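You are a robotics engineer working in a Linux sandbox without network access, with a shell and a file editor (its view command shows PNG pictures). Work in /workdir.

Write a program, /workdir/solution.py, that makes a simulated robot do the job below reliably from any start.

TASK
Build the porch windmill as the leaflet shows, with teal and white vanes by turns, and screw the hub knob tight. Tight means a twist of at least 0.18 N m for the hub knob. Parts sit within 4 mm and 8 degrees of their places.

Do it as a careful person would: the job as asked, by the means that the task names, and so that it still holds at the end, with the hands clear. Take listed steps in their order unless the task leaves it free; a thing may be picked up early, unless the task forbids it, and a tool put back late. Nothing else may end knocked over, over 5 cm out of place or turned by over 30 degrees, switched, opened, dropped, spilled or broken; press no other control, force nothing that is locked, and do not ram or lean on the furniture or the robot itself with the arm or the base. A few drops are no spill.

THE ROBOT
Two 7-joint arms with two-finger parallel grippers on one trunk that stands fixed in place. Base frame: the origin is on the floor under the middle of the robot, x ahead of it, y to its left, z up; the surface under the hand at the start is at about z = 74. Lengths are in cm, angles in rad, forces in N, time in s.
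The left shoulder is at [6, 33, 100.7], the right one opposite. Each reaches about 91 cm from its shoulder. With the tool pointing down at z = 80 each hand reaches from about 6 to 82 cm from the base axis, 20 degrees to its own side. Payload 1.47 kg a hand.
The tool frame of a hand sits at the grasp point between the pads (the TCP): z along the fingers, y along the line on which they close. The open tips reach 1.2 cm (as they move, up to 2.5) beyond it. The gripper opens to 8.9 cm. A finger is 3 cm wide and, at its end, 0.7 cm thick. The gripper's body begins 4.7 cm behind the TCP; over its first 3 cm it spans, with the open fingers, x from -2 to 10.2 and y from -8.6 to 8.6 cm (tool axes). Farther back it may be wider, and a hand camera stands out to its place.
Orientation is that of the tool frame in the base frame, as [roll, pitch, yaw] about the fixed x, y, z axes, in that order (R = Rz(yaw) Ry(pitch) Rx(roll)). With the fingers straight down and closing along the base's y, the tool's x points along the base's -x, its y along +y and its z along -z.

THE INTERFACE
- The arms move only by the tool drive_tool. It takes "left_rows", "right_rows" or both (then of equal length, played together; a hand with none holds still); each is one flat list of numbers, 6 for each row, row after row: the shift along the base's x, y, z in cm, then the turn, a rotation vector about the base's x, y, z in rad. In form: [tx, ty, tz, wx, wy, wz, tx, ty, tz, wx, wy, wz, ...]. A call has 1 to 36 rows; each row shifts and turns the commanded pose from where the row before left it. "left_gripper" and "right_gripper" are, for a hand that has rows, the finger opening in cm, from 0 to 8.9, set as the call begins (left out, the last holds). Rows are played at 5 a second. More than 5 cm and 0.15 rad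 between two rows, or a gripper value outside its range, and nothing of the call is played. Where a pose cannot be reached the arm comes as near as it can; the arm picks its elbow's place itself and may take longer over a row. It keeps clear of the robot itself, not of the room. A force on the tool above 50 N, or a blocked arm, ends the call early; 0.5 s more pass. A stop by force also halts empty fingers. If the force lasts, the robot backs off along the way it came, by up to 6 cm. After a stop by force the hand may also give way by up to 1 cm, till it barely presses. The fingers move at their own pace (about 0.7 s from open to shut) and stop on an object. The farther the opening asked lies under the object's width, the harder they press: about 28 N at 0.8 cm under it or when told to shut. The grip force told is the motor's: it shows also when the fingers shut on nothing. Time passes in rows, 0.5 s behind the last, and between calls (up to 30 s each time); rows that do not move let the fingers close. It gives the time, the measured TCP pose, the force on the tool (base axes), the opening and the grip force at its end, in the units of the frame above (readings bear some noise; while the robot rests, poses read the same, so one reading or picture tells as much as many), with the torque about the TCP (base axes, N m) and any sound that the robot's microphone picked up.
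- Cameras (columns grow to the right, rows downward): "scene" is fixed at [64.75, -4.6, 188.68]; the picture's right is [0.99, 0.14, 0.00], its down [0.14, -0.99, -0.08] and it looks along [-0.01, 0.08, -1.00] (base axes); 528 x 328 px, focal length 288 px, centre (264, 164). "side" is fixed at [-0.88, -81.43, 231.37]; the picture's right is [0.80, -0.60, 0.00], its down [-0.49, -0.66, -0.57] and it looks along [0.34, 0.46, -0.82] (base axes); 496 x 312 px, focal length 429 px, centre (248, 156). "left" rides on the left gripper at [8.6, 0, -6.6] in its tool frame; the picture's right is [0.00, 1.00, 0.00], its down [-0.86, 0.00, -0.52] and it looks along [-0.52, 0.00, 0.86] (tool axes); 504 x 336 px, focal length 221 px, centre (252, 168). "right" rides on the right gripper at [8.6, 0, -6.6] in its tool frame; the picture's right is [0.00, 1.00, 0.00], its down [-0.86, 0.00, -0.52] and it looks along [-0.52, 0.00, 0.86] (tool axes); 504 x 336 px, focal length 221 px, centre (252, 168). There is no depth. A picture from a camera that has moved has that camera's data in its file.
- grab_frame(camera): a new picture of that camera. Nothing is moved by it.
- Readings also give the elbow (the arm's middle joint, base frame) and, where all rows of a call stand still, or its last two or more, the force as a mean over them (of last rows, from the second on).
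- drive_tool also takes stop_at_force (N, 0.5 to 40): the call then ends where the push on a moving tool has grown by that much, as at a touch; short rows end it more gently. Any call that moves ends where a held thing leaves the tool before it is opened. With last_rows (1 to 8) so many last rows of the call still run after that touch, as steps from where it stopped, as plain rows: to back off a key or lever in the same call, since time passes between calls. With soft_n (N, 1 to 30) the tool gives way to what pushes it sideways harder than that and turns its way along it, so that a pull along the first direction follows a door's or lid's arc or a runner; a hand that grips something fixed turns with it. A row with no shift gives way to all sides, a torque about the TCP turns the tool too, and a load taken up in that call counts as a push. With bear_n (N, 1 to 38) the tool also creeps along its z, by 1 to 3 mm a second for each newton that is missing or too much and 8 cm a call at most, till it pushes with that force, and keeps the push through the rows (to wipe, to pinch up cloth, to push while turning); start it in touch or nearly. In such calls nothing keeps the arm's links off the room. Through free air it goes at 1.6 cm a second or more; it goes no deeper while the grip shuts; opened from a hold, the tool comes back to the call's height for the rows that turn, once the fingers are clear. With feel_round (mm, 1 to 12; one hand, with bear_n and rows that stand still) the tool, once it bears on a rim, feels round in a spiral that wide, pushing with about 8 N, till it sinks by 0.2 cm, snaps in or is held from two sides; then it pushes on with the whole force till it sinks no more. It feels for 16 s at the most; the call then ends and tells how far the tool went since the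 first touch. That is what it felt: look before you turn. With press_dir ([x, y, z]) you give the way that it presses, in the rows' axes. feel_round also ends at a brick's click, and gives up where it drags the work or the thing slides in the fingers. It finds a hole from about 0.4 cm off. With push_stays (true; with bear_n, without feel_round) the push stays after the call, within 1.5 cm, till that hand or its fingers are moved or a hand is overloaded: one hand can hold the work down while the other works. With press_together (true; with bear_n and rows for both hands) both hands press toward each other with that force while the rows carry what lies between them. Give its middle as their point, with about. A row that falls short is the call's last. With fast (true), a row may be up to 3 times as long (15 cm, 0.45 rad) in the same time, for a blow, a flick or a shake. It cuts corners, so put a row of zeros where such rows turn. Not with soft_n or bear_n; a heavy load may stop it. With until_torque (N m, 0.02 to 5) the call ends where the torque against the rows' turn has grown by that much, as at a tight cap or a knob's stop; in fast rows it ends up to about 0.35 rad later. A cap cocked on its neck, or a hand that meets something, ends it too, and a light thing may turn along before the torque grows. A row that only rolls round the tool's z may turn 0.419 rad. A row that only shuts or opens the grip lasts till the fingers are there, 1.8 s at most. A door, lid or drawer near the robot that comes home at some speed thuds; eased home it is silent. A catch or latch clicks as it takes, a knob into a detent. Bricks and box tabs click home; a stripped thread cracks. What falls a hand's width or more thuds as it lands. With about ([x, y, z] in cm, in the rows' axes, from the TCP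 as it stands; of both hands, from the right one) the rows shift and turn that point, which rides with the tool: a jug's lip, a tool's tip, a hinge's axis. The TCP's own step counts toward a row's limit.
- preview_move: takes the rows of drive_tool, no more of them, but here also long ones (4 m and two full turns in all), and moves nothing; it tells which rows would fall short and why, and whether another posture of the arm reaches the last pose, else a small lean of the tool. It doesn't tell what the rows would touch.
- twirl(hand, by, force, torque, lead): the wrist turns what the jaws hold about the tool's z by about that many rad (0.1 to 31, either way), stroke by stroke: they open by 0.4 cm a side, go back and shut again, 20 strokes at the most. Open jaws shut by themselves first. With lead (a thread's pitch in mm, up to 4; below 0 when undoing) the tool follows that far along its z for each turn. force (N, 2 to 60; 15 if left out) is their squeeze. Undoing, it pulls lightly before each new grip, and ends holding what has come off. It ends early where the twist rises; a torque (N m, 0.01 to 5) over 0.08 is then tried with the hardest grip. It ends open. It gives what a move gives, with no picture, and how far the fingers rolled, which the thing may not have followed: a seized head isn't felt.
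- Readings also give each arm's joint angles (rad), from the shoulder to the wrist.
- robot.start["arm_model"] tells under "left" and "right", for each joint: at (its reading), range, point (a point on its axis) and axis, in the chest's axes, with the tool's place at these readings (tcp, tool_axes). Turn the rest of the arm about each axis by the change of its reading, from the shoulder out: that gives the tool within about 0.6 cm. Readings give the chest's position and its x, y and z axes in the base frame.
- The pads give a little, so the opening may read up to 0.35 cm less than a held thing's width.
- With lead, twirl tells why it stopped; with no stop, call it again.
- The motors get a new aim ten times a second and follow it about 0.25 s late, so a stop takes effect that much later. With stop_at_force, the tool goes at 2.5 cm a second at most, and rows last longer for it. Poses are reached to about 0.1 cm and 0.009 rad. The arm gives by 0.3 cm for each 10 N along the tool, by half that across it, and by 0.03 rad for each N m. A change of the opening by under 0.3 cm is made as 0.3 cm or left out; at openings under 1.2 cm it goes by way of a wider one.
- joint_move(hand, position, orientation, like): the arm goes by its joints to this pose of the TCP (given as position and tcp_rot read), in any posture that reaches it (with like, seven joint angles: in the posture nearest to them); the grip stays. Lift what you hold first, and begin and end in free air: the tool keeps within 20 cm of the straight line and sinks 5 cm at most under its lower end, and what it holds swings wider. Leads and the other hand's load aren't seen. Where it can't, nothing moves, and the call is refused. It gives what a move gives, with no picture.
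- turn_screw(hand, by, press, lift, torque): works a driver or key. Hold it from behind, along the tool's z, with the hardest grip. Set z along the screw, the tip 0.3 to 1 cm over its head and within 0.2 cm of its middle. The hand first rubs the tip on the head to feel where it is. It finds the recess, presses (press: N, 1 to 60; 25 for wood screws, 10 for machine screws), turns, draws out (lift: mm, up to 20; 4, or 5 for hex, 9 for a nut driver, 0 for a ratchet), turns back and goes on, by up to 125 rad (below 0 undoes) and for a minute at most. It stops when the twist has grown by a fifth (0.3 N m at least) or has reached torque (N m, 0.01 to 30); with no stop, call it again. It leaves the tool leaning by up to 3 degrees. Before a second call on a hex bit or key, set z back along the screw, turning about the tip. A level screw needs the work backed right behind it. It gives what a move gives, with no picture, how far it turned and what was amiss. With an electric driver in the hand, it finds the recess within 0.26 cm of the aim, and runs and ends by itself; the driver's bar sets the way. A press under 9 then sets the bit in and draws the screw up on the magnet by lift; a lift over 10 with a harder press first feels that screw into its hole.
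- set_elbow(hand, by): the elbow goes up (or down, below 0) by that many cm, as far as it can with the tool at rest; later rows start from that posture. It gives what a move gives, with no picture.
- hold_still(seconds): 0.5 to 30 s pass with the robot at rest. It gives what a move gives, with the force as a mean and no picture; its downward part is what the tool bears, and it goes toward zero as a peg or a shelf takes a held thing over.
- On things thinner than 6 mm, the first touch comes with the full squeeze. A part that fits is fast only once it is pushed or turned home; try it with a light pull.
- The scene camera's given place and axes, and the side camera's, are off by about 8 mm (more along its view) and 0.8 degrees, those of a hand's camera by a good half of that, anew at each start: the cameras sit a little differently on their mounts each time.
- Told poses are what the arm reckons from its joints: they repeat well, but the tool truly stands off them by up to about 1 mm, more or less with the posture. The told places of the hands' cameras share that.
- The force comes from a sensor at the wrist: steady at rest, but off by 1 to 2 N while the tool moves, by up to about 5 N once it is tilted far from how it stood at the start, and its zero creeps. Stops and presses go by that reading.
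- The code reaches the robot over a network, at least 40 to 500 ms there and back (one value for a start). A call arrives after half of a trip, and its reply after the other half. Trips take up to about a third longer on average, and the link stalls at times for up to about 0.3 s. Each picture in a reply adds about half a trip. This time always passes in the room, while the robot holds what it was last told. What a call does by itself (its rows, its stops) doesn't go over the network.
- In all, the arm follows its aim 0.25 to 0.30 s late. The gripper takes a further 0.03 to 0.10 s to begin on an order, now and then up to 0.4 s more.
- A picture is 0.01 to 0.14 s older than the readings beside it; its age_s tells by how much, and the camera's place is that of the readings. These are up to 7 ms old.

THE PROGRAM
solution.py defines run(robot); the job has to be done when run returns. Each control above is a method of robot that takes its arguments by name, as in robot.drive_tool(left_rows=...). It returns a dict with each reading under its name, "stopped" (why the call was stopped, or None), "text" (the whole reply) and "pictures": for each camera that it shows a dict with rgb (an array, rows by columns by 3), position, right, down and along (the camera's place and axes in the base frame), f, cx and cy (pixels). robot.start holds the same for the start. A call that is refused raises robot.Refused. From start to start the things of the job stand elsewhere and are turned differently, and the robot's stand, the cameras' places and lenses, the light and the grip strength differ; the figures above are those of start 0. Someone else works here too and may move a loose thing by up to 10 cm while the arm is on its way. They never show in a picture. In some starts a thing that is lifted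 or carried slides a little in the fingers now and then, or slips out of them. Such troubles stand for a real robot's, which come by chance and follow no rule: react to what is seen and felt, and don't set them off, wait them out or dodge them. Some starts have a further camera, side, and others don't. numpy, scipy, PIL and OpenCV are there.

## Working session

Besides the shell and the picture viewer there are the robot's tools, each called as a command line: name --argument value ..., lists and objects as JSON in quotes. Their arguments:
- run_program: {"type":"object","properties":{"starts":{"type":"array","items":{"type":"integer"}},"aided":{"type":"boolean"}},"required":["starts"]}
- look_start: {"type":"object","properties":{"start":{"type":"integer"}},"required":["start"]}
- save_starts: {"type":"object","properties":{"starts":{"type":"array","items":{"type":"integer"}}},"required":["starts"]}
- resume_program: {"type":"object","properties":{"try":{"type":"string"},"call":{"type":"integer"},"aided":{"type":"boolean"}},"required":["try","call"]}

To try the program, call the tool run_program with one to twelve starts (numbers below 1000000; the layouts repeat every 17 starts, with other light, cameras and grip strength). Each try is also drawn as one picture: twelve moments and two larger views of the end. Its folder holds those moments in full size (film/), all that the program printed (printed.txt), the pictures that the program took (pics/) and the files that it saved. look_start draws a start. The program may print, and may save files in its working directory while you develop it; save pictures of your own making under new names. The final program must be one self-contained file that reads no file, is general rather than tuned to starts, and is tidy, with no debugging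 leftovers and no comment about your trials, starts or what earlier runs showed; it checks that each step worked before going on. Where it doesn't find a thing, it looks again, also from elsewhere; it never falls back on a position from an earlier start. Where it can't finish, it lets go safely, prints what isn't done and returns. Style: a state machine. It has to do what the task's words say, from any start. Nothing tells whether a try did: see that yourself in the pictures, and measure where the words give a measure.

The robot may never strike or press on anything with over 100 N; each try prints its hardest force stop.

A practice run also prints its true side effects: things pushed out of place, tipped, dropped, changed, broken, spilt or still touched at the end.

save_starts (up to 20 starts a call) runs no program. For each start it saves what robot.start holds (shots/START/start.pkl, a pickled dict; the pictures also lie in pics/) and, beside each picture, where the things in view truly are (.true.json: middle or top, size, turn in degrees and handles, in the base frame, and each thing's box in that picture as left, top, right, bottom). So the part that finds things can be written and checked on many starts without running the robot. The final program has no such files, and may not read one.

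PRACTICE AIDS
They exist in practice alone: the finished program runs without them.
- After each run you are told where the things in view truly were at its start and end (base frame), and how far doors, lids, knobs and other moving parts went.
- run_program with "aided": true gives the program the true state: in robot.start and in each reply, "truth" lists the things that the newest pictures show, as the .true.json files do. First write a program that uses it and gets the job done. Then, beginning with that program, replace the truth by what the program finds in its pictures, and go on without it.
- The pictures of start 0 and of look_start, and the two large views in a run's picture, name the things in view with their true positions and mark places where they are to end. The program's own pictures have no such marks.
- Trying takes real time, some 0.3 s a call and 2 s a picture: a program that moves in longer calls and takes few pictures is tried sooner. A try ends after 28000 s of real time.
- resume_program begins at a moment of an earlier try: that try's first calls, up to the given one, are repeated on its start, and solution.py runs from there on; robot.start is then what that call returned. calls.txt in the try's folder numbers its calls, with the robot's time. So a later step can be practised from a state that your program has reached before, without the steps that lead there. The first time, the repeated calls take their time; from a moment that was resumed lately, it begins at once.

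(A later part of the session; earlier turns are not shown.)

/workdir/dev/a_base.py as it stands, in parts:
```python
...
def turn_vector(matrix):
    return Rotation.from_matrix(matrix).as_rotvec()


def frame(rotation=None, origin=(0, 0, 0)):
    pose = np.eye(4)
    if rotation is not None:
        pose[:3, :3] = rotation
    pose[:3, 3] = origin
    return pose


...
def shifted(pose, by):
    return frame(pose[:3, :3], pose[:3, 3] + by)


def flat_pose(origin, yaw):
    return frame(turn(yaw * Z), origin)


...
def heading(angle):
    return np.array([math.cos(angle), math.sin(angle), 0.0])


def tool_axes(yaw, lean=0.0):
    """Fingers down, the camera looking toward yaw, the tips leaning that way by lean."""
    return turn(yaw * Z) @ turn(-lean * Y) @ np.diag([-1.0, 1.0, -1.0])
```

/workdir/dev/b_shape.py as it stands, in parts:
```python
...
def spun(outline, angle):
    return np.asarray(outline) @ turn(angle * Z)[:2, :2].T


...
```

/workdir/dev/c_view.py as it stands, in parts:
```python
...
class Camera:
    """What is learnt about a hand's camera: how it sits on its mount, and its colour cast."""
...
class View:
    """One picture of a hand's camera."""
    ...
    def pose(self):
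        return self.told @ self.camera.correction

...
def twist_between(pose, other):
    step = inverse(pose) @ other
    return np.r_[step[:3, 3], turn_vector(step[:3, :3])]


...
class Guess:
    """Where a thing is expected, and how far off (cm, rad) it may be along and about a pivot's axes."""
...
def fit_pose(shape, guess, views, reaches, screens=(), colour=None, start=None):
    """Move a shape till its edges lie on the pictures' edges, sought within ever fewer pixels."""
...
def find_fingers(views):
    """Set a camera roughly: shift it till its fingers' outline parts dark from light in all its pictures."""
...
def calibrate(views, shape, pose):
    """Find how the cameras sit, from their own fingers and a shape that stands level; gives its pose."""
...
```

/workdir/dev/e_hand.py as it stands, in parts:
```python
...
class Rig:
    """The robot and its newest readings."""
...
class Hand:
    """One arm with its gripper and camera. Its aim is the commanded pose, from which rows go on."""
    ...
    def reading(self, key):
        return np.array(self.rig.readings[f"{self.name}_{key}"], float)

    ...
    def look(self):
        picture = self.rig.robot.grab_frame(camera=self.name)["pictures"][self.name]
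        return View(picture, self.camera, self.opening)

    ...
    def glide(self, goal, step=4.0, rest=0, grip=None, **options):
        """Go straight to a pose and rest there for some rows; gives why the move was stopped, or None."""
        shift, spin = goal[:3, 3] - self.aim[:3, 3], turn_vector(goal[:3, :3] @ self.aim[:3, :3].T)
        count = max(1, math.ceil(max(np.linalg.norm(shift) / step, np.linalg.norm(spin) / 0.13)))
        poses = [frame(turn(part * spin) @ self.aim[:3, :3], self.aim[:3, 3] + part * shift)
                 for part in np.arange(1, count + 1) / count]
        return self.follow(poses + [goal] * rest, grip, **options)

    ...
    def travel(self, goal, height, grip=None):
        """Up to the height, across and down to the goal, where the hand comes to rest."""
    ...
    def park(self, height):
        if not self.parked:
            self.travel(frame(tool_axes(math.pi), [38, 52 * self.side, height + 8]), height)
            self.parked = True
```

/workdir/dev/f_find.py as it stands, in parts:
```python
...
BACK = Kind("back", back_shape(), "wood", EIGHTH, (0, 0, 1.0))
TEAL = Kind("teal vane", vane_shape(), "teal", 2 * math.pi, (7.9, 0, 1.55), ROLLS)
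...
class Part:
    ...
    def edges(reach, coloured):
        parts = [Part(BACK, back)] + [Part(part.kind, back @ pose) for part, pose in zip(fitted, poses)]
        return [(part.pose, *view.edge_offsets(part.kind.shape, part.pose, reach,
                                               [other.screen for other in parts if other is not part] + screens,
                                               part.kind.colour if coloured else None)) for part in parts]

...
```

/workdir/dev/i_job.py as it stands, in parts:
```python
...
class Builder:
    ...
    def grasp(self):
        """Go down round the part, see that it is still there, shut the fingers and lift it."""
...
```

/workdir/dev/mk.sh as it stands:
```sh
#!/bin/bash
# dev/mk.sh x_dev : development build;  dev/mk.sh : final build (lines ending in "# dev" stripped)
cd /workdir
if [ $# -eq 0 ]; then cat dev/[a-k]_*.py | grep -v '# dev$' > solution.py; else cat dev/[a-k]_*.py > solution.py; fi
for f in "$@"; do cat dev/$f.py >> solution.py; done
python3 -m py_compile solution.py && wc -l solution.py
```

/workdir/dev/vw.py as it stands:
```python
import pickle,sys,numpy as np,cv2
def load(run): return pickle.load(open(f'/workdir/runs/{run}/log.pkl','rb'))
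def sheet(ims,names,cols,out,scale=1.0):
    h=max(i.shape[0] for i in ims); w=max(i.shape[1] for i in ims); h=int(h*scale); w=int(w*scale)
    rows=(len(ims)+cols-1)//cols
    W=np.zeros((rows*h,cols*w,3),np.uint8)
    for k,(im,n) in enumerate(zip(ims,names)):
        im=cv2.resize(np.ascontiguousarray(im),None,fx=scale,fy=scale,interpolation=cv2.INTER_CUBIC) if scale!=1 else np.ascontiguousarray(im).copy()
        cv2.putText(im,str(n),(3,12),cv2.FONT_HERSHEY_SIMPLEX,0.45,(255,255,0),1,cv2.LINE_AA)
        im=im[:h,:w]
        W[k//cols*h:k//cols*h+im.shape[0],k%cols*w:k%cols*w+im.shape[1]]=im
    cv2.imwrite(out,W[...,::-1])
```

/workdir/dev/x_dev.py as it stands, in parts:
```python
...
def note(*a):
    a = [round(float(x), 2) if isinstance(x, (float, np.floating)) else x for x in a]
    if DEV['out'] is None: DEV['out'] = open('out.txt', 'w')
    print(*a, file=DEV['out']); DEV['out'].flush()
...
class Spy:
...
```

run_program --starts '[1]' --aided true

```text
start 1: the program ran to its end; ended at 163 s after 100 calls; force stops 0; side effects: none; picture: runs/016_start1/film.png
truly, at the start (base frame, cm): windmill back middle [63.0, -8.0, 78.7], turned -90.0 degrees; windmill vane middle [55.0, 12.0, 76.3], turned 0.0 degrees; windmill vane middle [71.0, 12.0, 76.3], turned 0.0 degrees; windmill vane middle [55.0, 21.7, 76.3], turned 0.0 degrees; windmill vane middle [71.0, 21.7, 76.3], turned 0.0 degrees; windmill vane middle [55.0, 31.4, 76.3], turned 0.0 degrees; windmill vane middle [71.7, 33.6, 76.3], turned -52.0 degrees; windmill vane middle [51.0, -29.5, 76.3], turned -90.0 degrees; windmill vane middle [49.0, -48.6, 76.3], turned 156.0 degrees; spoked hoop middle [69.2, -33.0, 76.1], turned -90.0 degrees; hub disc middle [77.3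, -47.9, 75.4], turned 37.0 degrees; barn star middle [64.0, -52.2, 75.3], turned -2.0 degrees; hub knob middle [59.0, -46.5, 76.0], turned -90.0 degrees; project board middle [63.0, -8.0, 74.4], turned -90.0 degrees
truly, at the end (base frame, cm): windmill back middle [63.0, -8.0, 78.7], turned -90.0 degrees; windmill vane middle [55.0, 12.0, 76.3], turned 0.0 degrees; windmill vane middle [71.0, 12.0, 76.3], turned 0.0 degrees; windmill vane middle [55.0, 21.7, 76.3], turned 0.0 degrees; windmill vane middle [71.0, 21.7, 76.3], turned 0.0 degrees; windmill vane middle [55.0, 31.4, 76.3], turned 0.0 degrees; windmill vane middle [71.7, 33.6, 76.3], turned -52.0 degrees; windmill vane middle [51.0, -29.5, 76.3], turned -90.0 degrees; windmill vane middle [49.0, -48.6, 76.3], turned 156.0 degrees; spoked hoop middle [69.2, -33.0, 76.1], turned -90.0 degrees; hub disc middle [77.3, -47.9, 75.4], turned 37.0 degrees; barn star middle [64.0, -52.2, 75.3], turned -2.0 degrees; hub knob middle [59.0, -46.5, 76.0], turned -90.0 degrees; yellow t-shirt middle [56.7, -67.9, 77.4], its own corners (two of the hem, then the upper outer ends) [[66.4, -64.7, 74.3], [57.2, -64.4, 74.1], [49.8, -60.7, 74.4], [60.1, -77.4, 74.1]], the middle of its top edge [47.2, -72.0, 75.1], 23% lying open
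```

```bash
cd /workdir && cat runs/016_start1/out.txt | cut -c1-140
```

```text
right 66 -8 arrive [-0.02  0.    0.01 -0.02 -0.17 -0.03] cam [-0.04  0.03  0.04]
 down [-0.05  0.04 -0.06 -0.02 -0.11 -0.03]
   corr [ 0.03 -0.06 -0.01 -0.02 -0.17 -0.03] [ 0.05 -0.04]
   corr [-0.05  0.04 -0.02 -0.02 -0.17 -0.03] [0.02 0.02]
   corr [ 0.04 -0.04 -0.02 -0.02 -0.17 -0.03] [ 0.07 -0.02]
   sunk [ 0.07 -0.02  0.01 -0.02 -0.17 -0.03] cam [0.03 0.01 0.07]
   dither [-0.01  0.04 -0.02 -0.02 -0.17 -0.03]
   sunk [-0.01  0.03  0.03 -0.02 -0.17 -0.03]
 up [-0.03 -0.02  0.05 -0.02 -0.17 -0.03]
 down [ 0.03 -0.01 -0.01 -0.02 -0.17 -0.03]
   corr [ 0.04 -0.01  0.03 -0.02 -0.17 -0.03] [-0.03  0.01]
   corr [-0.03  0.07  0.01 -0.02 -0.17 -0.03] [-0.07  0.02]
   corr [-0.04 -0.06  0.03 -0.02 -0.17 -0.03] [-0.04 -0.05]
   sunk [-0.03 -0.08  0.04 -0.02 -0.17 -0.03] cam [-0.08 -0.03  0.11]
   dither [-0.04  0.04  0.04 -0.02 -0.17 -0.03]
   sunk [-0.02  0.04  0.   -0.02 -0.11 -0.03]
 up [ 0.04  0.01  0.09 -0.02 -0.17 -0.03]
right 60 2 arrive [ 0.02  0.01  0.02 -0.09  0.01 -0.08] cam [-0.    0.07  0.08]
 down [ 0.    0.01 -0.03 -0.09  0.01 -0.08]
   corr [ 0.    0.01 -0.01 -0.09  0.01 -0.08] [ 0.   -0.01]
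   corr [ 0.    0.01 -0.01 -0.09  0.01 -0.08] [ 0.   -0.02]
   corr [ 0.    0.01 -0.01 -0.09  0.01 -0.08] [ 0.   -0.03]
   sunk [-0.04 -0.03 -0.03 -0.09  0.01 -0.08] cam [-0.06  0.05  0.05]
   dither [-0.04 -0.03 -0.02 -0.09  0.01 -0.08]
   sunk [-0.02 -0.03  0.04 -0.09  0.01 -0.08]
 up [ 0.01 -0.02  0.03 -0.09  0.01 -0.08]
 down [ 0.01  0.01  0.03 -0.09  0.01 -0.08]
   corr [ 0.    0.01  0.02 -0.09  0.01 -0.08] [-0.01 -0.01]
   corr [ 0.    0.01  0.02 -0.09  0.01 -0.08] [-0.01 -0.02]
   corr [ 0.    0.01  0.02 -0.09  0.01 -0.08] [-0.01 -0.03]
   sunk [-0.01  0.01  0.09 -0.09  0.01 -0.08] cam [-0.03  0.05  0.14]
   dither [ 0.01  0.04  0.02 -0.09  0.01 -0.08]
   sunk [ 0.01  0.03  0.05 -0.09  0.01 -0.08]
 up [ 0.01  0.03  0.1  -0.09  0.01 -0.08]
left 60 -3 arrive [ 0.02 -0.02 -0.02  0.12 -0.2   0.15] cam [ 0.    0.02 -0.01]
 down [-0.03 -0.01 -0.04  0.12 -0.2   0.15]
   corr [-0.03 -0.01 -0.01  0.12 -0.2   0.15] [0.03 0.01]
   corr [ 0.05  0.05 -0.03  0.12 -0.2   0.15] [0.06 0.02]
   corr [-0.02 -0.02 -0.02  0.12 -0.2   0.03] [ 0.01 -0.03]
   sunk [-0.04 -0.08 -0.05  0.12 -0.2   0.03] cam [-0.04 -0.04 -0.03]
   dither [-0.09  0.04  0.01  0.12 -0.2   0.15]
   sunk [-0.04  0.    0.01  0.12 -0.2   0.03]
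 up [-0.09  0.03  0.04  0.12 -0.2   0.15]
 down [-0.03 -0.01  0.01  0.12 -0.2   0.15]
   corr [-0.02 -0.01  0.03  0.12 -0.2   0.15] [0.03 0.01]
   corr [ 0.06  0.04 -0.01  0.12 -0.2   0.15] [0.05 0.02]
   corr [-0.05 -0.01  0.01  0.12 -0.2   0.03] [-0.01 -0.02]
   sunk [-0.01  0.01  0.08  0.12 -0.2   0.15] cam [-0.03  0.02  0.08]
   dither [-0.06  0.02  0.06  0.12 -0.2   0.15]
   sunk [ 0.   -0.02  0.02  0.12 -0.2   0.15]
 up [-0.03  0.04  0.05  0.12 -0.2   0.15]
left 62 22 arrive [-0.07 -0.03  0.03  0.01  0.03 -0.03] cam [-0.11  0.02  0.  ]
 down [-0.03  0.05 -0.01 -0.04 -0.08 -0.03]
   corr [ 0.04 -0.03 -0.03 -0.04 -0.08 -0.03] [ 0.03 -0.05]
   corr [ 0.05 -0.02 -0.02 -0.04 -0.08 -0.03] [-0.01 -0.02]
   corr [-0.1  -0.01  0.01 -0.04 -0.08 -0.03] [-0.06 -0.  ]
   sunk [-0.11 -0.03  0.01  0.01  0.03 -0.03] cam [-0.16  0.02  0.01]
   dither [-0.07 -0.03  0.   -0.04 -0.08 -0.03]
   sunk [-0.06 -0.03  0.03  0.01  0.03 -0.03]
 up [-0.08  0.02  0.06 -0.04 -0.08 -0.03]
 down [-0.02  0.01  0.02  0.01  0.03 -0.03]
   corr [-0.01  0.01  0.04 -0.04 -0.08 -0.03] [ 0.02 -0.01]
   corr [-0.01  0.01  0.04 -0.04 -0.08 -0.03] [ 0.03 -0.02]
   corr [-0.01  0.01  0.04 -0.04 -0.08 -0.03] [ 0.04 -0.03]
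   sunk [ 0.07 -0.02  0.06 -0.04 -0.08 -0.03] cam [0.01 0.03 0.04]
   dither [-0.02  0.03  0.01 -0.04 -0.08 -0.03]
   sunk [ 0.    0.    0.06 -0.04 -0.08 -0.03]
 up [-0.02  0.02  0.08 -0.04 -0.08 -0.03]
```

```bash
cd /workdir && cat > dev/x7.py <<'EOF'

def run(robot):
    rig=Rig(Spy(robot))
    for name,yaw,d in (('right',0.0,heading(2.0)),('left',1.6,heading(1.0))):
        h=Hand(rig,name)
        g=frame(tool_axes(yaw),[63,-8,84])@frame(None,[-2.5,0,0]); h.travel(shifted(g,3*Z),95); h.glide(g,1.0,2)
        back=flat_pose([63,-8,74.9],0)
        for k in list(range(14))+list(range(12,3,-1)):
            h.glide(shifted(g,0.02*k*d),rest=1); v=h.look()
            if k==0:
                find_fingers([v]); back=calibrate([v],BACK.shape,back); b0=back; note('back',back[:3,3])
            back=fit_pose(BACK.shape,Guess(b0,(.5,.5,.001,.001,.001,.05)),[v],(3,2,2,2))
            app=back[:3,3]-b0[:3,3]
            note(name,'aim %.2f read %.3f cam %.3f true %.3f'%(0.02*k,(h.pose[:3,3]-g[:3,3])@d,(v.tool[:3,3]-g[:3,3])@d,(v.tool[:3,3]-g[:3,3]-app)@d),' across: read %.3f true %.3f'%((h.pose[:3,3]-g[:3,3])@np.cross(Z,d),(v.tool[:3,3]-g[:3,3]-app)@np.cross(Z,d)),' '.join('%.3f'%q for q in h.reading('joint angles')))
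        h.park(95)
EOF
dev/mk.sh x_dev x7
cat > dev/t5.py <<'EOF'
exec(open('/workdir/dev/env.py').read())
for run in ('014_start0','015_start1','015_start2','015_start3'):
    L=load(run)
    for cam in ('left','right'):
        D=[];E=[]
        for e in L:
            if e['cam']!=cam: continue
            v=View(e['pic'],Camera(),1); r=e['read']; P=frame(Rotation.from_euler('xyz',r[cam+'_tcp_rot']).as_matrix(),r[cam+'_position'])
            D.append(np.r_[v.tool[:3,3]-P[:3,3],np.degrees(turn_vector(v.tool[:3,:3]@P[:3,:3].T))]); E.append(twist_between(P,v.tool)[:3])
        print(run,cam,len(D),'base',np.mean(D,0),np.std(D,0),'tool',np.mean(E,0),np.std(E,0))
EOF
python3 dev/t5.py
```

```text
1759 solution.py
014_start0 left 166 base [-0.024  0.033 -0.002  0.077 -0.065  0.015] [0.015 0.016 0.021 0.039 0.037 0.038] tool [-0.012 -0.002 -0.001] [0.025 0.037 0.021]
014_start0 right 56 base [-0.031  0.05   0.048  0.082 -0.073  0.004] [0.017 0.014 0.02  0.027 0.038 0.037] tool [ 0.01   0.002 -0.048] [0.046 0.04  0.021]
015_start1 left 35 base [-0.032  0.041 -0.     0.105  0.026 -0.084] [0.018 0.016 0.017 0.039 0.032 0.034] tool [-0.021 -0.029 -0.006] [0.027 0.034 0.02 ]
015_start1 right 51 base [-0.042  0.058  0.049  0.111  0.002 -0.074] [0.021 0.016 0.02  0.032 0.04  0.034] tool [-0.011 -0.017 -0.051] [0.051 0.051 0.021]
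015_start2 left 43 base [ 0.014 -0.037 -0.004  0.009 -0.003  0.021] [0.016 0.016 0.016 0.033 0.037 0.033] tool [0.02  0.022 0.007] [0.019 0.029 0.016]
015_start2 right 42 base [ 0.007 -0.062  0.045 -0.003  0.012  0.028] [0.016 0.014 0.019 0.031 0.036 0.031] tool [ 0.012  0.008 -0.044] [0.038 0.052 0.02 ]
015_start3 left 53 base [ 0.022 -0.036 -0.007 -0.145  0.044  0.009] [0.015 0.013 0.02  0.033 0.037 0.031] tool [0.013 0.008 0.008] [0.025 0.036 0.019]
015_start3 right 71 base [ 0.027 -0.05   0.035 -0.136  0.037  0.003] [0.014 0.017 0.014 0.034 0.038 0.035] tool [ 0.017 -0.002 -0.031] [0.033 0.05  0.016]
```

run_program --starts '[1]' --aided true

```text
start 1: the program ran to its end; ended at 76 s after 104 calls; force stops 0; side effects: none; picture: runs/017_start1/film.png
truly, at the start (base frame, cm): windmill back middle [63.0, -8.0, 78.7], turned -90.0 degrees; windmill vane middle [55.0, 12.0, 76.3], turned 0.0 degrees; windmill vane middle [71.0, 12.0, 76.3], turned 0.0 degrees; windmill vane middle [55.0, 21.7, 76.3], turned 0.0 degrees; windmill vane middle [71.0, 21.7, 76.3], turned 0.0 degrees; windmill vane middle [55.0, 31.4, 76.3], turned 0.0 degrees; windmill vane middle [71.7, 33.6, 76.3], turned -52.0 degrees; windmill vane middle [51.0, -29.5, 76.3], turned -90.0 degrees; windmill vane middle [49.0, -48.6, 76.3], turned 156.0 degrees; spoked hoop middle [69.2, -33.0, 76.1], turned -90.0 degrees; hub disc middle [77.3, -47.9, 75.4], turned 37.0 degrees; barn star middle [64.0, -52.2, 75.3], turned -2.0 degrees; hub knob middle [59.0, -46.5, 76.0], turned -90.0 degrees; project board middle [63.0, -8.0, 74.4], turned -90.0 degrees
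truly, at the end (base frame, cm): windmill back middle [63.0, -8.0, 78.7], turned -90.0 degrees; windmill vane middle [55.0, 12.0, 76.3], turned 0.0 degrees; windmill vane middle [71.0, 12.0, 76.3], turned 0.0 degrees; windmill vane middle [55.0, 21.7, 76.3], turned 0.0 degrees; windmill vane middle [71.0, 21.7, 76.3], turned 0.0 degrees; windmill vane middle [55.0, 31.4, 76.3], turned 0.0 degrees; windmill vane middle [71.7, 33.6, 76.3], turned -52.0 degrees; windmill vane middle [51.0, -29.5, 76.3], turned -90.0 degrees; windmill vane middle [49.0, -48.6, 76.3], turned 156.0 degrees; spoked hoop middle [69.2, -33.0, 76.1], turned -90.0 degrees; hub disc middle [77.3, -47.9, 75.4], turned 37.0 degrees; barn star middle [64.0, -52.2, 75.3], turned -2.0 degrees; hub knob middle [59.0, -46.5, 76.0], turned -90.0 degrees; yellow t-shirt middle [56.7, -67.9, 77.4], its own corners (two of the hem, then the upper outer ends) [[66.4, -64.7, 74.3], [57.2, -64.4, 74.1], [49.8, -60.7, 74.4], [60.1, -77.4, 74.1]], the middle of its top edge [47.2, -72.0, 75.1], 23% lying open
```

```bash
cd /workdir && cat runs/017_start1/out.txt | cut -c1-170
```

```text
back [62.98 -7.99 74.94]
right aim 0.00 read 0.050 cam 0.101 true 0.101  across: read -0.012 true 0.016 0.382 0.728 0.023 1.367 -0.016 1.047 -2.737
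right aim 0.02 read 0.054 cam 0.111 true 0.106  across: read -0.003 true 0.019 0.382 0.728 0.023 1.367 -0.016 1.047 -2.737
right aim 0.04 read 0.054 cam 0.101 true 0.103  across: read -0.003 true 0.019 0.382 0.728 0.023 1.367 -0.016 1.047 -2.737
right aim 0.06 read 0.050 cam 0.101 true 0.101  across: read -0.012 true 0.017 0.382 0.728 0.023 1.367 -0.016 1.047 -2.737
right aim 0.08 read 0.050 cam 0.101 true 0.104  across: read -0.012 true 0.017 0.382 0.728 0.023 1.367 -0.016 1.047 -2.737
right aim 0.10 read 0.152 cam 0.203 true 0.206  across: read 0.019 true 0.046 0.384 0.728 0.023 1.368 -0.016 1.047 -2.735
right aim 0.12 read 0.147 cam 0.203 true 0.203  across: read 0.010 true 0.047 0.384 0.728 0.023 1.368 -0.016 1.047 -2.735
right aim 0.14 read 0.147 cam 0.203 true 0.203  across: read 0.010 true 0.047 0.384 0.728 0.023 1.368 -0.016 1.047 -2.735
right aim 0.16 read 0.147 cam 0.203 true 0.203  across: read 0.010 true 0.047 0.384 0.728 0.023 1.368 -0.016 1.047 -2.735
right aim 0.18 read 0.147 cam 0.203 true 0.204  across: read 0.010 true 0.046 0.384 0.728 0.023 1.368 -0.016 1.047 -2.735
right aim 0.20 read 0.240 cam 0.300 true 0.305  across: read 0.044 true 0.082 0.384 0.726 0.023 1.370 -0.016 1.045 -2.733
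right aim 0.22 read 0.227 cam 0.300 true 0.304  across: read 0.039 true 0.082 0.384 0.726 0.023 1.370 -0.016 1.045 -2.733
right aim 0.24 read 0.227 cam 0.291 true 0.303  across: read 0.039 true 0.082 0.384 0.726 0.023 1.370 -0.016 1.045 -2.733
right aim 0.26 read 0.227 cam 0.300 true 0.306  across: read 0.039 true 0.082 0.384 0.726 0.023 1.370 -0.016 1.045 -2.733
right aim 0.24 read 0.227 cam 0.291 true 0.303  across: read 0.039 true 0.082 0.384 0.726 0.023 1.370 -0.016 1.045 -2.733
right aim 0.22 read 0.227 cam 0.300 true 0.304  across: read 0.039 true 0.082 0.384 0.726 0.023 1.370 -0.016 1.045 -2.733
right aim 0.20 read 0.227 cam 0.291 true 0.303  across: read 0.039 true 0.083 0.384 0.726 0.023 1.370 -0.016 1.045 -2.733
right aim 0.18 read 0.227 cam 0.300 true 0.305  across: read 0.039 true 0.081 0.384 0.726 0.023 1.370 -0.016 1.045 -2.733
right aim 0.16 read 0.134 cam 0.212 true 0.203  across: read 0.005 true 0.050 0.384 0.728 0.023 1.368 -0.016 1.047 -2.735
right aim 0.14 read 0.147 cam 0.211 true 0.205  across: read 0.010 true 0.051 0.384 0.728 0.023 1.368 -0.016 1.047 -2.735
right aim 0.12 read 0.147 cam 0.211 true 0.206  across: read 0.010 true 0.050 0.384 0.728 0.023 1.368 -0.016 1.047 -2.735
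right aim 0.10 read 0.147 cam 0.211 true 0.206  across: read 0.010 true 0.051 0.384 0.728 0.023 1.368 -0.016 1.047 -2.735
right aim 0.08 read 0.147 cam 0.211 true 0.206  across: read 0.010 true 0.051 0.384 0.728 0.023 1.368 -0.016 1.047 -2.735
back [62.93 -7.93 74.84]
left aim 0.00 read -0.019 cam -0.003 true -0.003  across: read 0.032 true 0.078 0.574 0.918 0.038 1.037 -0.033 1.189 -0.935
left aim 0.02 read -0.019 cam -0.003 true -0.004  across: read 0.032 true 0.078 0.574 0.918 0.038 1.037 -0.033 1.189 -0.935
left aim 0.04 read -0.019 cam -0.003 true -0.005  across: read 0.032 true 0.078 0.574 0.918 0.038 1.037 -0.033 1.189 -0.935
left aim 0.06 read 0.091 cam 0.095 true 0.090  across: read -0.028 true 0.049 0.572 0.920 0.038 1.033 -0.033 1.189 -0.937
left aim 0.08 read 0.091 cam 0.095 true 0.089  across: read -0.028 true 0.048 0.572 0.920 0.038 1.033 -0.033 1.189 -0.937
left aim 0.10 read 0.091 cam 0.094 true 0.088  across: read -0.028 true 0.048 0.572 0.920 0.038 1.033 -0.033 1.189 -0.937
left aim 0.12 read 0.091 cam 0.095 true 0.088  across: read -0.028 true 0.048 0.572 0.920 0.038 1.033 -0.033 1.189 -0.937
left aim 0.14 read 0.196 cam 0.203 true 0.185  across: read -0.044 true 0.012 0.571 0.922 0.038 1.031 -0.033 1.190 -0.939
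left aim 0.16 read 0.182 cam 0.191 true 0.177  across: read -0.041 true 0.014 0.572 0.922 0.038 1.031 -0.033 1.190 -0.939
left aim 0.18 read 0.182 cam 0.190 true 0.178  across: read -0.041 true 0.015 0.572 0.922 0.038 1.031 -0.033 1.190 -0.939
left aim 0.20 read 0.182 cam 0.215 true 0.211  across: read 0.089 true 0.116 0.571 0.915 0.038 1.042 -0.033 1.187 -0.939
left aim 0.22 read 0.173 cam 0.206 true 0.211  across: read 0.084 true 0.117 0.571 0.916 0.038 1.042 -0.033 1.187 -0.939
left aim 0.24 read 0.317 cam 0.313 true 0.309  across: read 0.045 true 0.093 0.569 0.916 0.038 1.038 -0.033 1.187 -0.941
left aim 0.26 read 0.308 cam 0.313 true 0.303  across: read 0.040 true 0.095 0.569 0.916 0.038 1.038 -0.033 1.187 -0.941
left aim 0.24 read 0.308 cam 0.313 true 0.304  across: read 0.040 true 0.094 0.569 0.916 0.038 1.038 -0.033 1.187 -0.941
left aim 0.22 read 0.308 cam 0.313 true 0.304  across: read 0.040 true 0.095 0.569 0.916 0.038 1.038 -0.033 1.187 -0.941
left aim 0.20 read 0.198 cam 0.211 true 0.198  across: read 0.064 true 0.116 0.571 0.915 0.038 1.042 -0.033 1.187 -0.939
left aim 0.18 read 0.198 cam 0.211 true 0.203  across: read 0.064 true 0.117 0.571 0.916 0.038 1.042 -0.033 1.187 -0.939
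left aim 0.16 read 0.198 cam 0.211 true 0.204  across: read 0.064 true 0.116 0.571 0.916 0.038 1.042 -0.033 1.187 -0.939
left aim 0.14 read 0.198 cam 0.211 true 0.203  across: read 0.064 true 0.116 0.571 0.916 0.038 1.042 -0.033 1.187 -0.939
left aim 0.12 read 0.163 cam 0.196 true 0.174  across: read -0.030 true 0.019 0.572 0.922 0.038 1.031 -0.033 1.190 -0.937
left aim 0.10 read 0.075 cam 0.087 true 0.073  across: read -0.003 true 0.050 0.572 0.920 0.038 1.035 -0.033 1.189 -0.937
left aim 0.08 read 0.083 cam 0.095 true 0.076  across: read 0.002 true 0.047 0.572 0.920 0.038 1.035 -0.033 1.189 -0.937
```

```bash
cd /workdir
cat > dev/t6.py <<'EOF'
exec(open('/workdir/dev/env.py').read())
import json
for s in range(17):
    T=[]
    for f in glob.glob(f'/workdir/shots/{s}/pics/*.true.json'):
        for t in json.load(open(f))['things']:
            if not any(u['name']==t['name'] and u['centre']==t['centre'] for u in T): T.append(t)
    b=np.array([t for t in T if t['name']=='windmill back'][0]['centre'][:2]); D=[]
    for t in T:
        c=np.array(t['centre'][:2]); n=t['name'].split()[-1]
        if n=='vane': P=spun(TEAL.shape.edges[:,0,:2]-[5.5,0],np.radians(t['yaw']))+c; D.append((np.linalg.norm(P-b,axis=1).min(),n))
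        elif n in('hoop','disc','star','knob'): D.append((np.linalg.norm(c-b)-dict(hoop=9.3,disc=2.9,star=2.9,knob=1.35)[n],n))
    print(s,b,len(D),[(round(d,1),n) for d,n in sorted(D)[:3]],[(t['name'],t['centre'][:2],t['size']) for t in T if 'leaf' in t['name'] or 'board' in t['name']])
EOF
python3 dev/t6.py | sed 's/np.float64//g' | cut -c1-220
```

```text
0 [63.5  2.1] 12 [((16.5), 'hoop'), ((17.0), 'vane'), ((18.2), 'vane')] [('project board', [63.5, 2.1], [88.0, 35.0, 0.9])]
1 [63. -8.] 12 [((16.5), 'hoop'), ((17.0), 'vane'), ((19.4), 'vane')] [('project board', [63.0, -8.0], [88.0, 35.0, 0.9])]
2 [61.   1.9] 12 [((16.5), 'hoop'), ((17.0), 'vane'), ((18.9), 'vane')] [('project board', [61.0, 1.9], [88.0, 35.0, 0.9])]
3 [62.4 -1.4] 12 [((16.4), 'hoop'), ((17.0), 'vane'), ((19.5), 'vane')] [('project board', [62.4, -1.4], [88.0, 35.0, 0.9])]
4 [68. -8.] 12 [((16.5), 'hoop'), ((17.0), 'vane'), ((19.4), 'vane')] [('project board', [68.0, -8.0], [88.0, 35.0, 0.9])]
5 [66.8  1.7] 12 [((16.5), 'hoop'), ((17.0), 'vane'), ((19.5), 'vane')] [('project board', [66.8, 1.7], [88.0, 35.0, 0.9])]
6 [63.  7.] 12 [((16.5), 'hoop'), ((17.0), 'vane'), ((19.4), 'vane')] [('project board', [63.0, 7.0], [88.0, 35.0, 0.9])]
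7 [62.7 -7. ] 12 [((16.5), 'hoop'), ((17.0), 'vane'), ((19.6), 'vane')] [('project board', [62.7, -7.0], [88.0, 35.0, 0.9])]
8 [63.1 11.1] 12 [((16.5), 'hoop'), ((17.0), 'vane'), ((19.3), 'vane')] [('project board', [63.1, 11.1], [88.0, 35.0, 0.9])]
9 [62.2  8.1] 12 [((16.5), 'hoop'), ((17.1), 'vane'), ((19.6), 'vane')] [('project board', [62.2, 8.1], [88.0, 35.0, 0.9])]
10 [63.2 12. ] 12 [((16.4), 'hoop'), ((17.0), 'vane'), ((19.4), 'vane')] [('project board', [63.2, 12.0], [88.0, 35.0, 0.9])]
11 [62.1  2.8] 12 [((16.5), 'hoop'), ((17.0), 'vane'), ((17.6), 'vane')] [('project board', [62.1, 2.8], [88.0, 35.0, 0.9])]
12 [62.8  2.1] 12 [((16.4), 'hoop'), ((17.1), 'vane'), ((19.6), 'vane')] [('project board', [62.8, 2.1], [88.0, 35.0, 0.9])]
13 [68.4 -7.7] 12 [((16.4), 'hoop'), ((17.0), 'vane'), ((19.5), 'vane')] [('project board', [68.4, -7.7], [88.0, 35.0, 0.9])]
14 [66.6  6.8] 12 [((16.4), 'hoop'), ((17.0), 'vane'), ((19.5), 'vane')] [('project board', [66.6, 6.8], [88.0, 35.0, 0.9])]
15 [63.  7.] 12 [((16.5), 'hoop'), ((17.0), 'vane'), ((19.6), 'vane')] [('project board', [63.0, 7.0], [88.0, 35.0, 0.9]), ('porch windmill leaflet', [91.8, 4.5], [42.0, 19.3, 26.5])]
16 [62.7  2.8] 12 [((16.5), 'hoop'), ((16.9), 'vane'), ((19.5), 'vane')] [('project board', [62.7, 2.8], [88.0, 35.0, 0.9])]
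```

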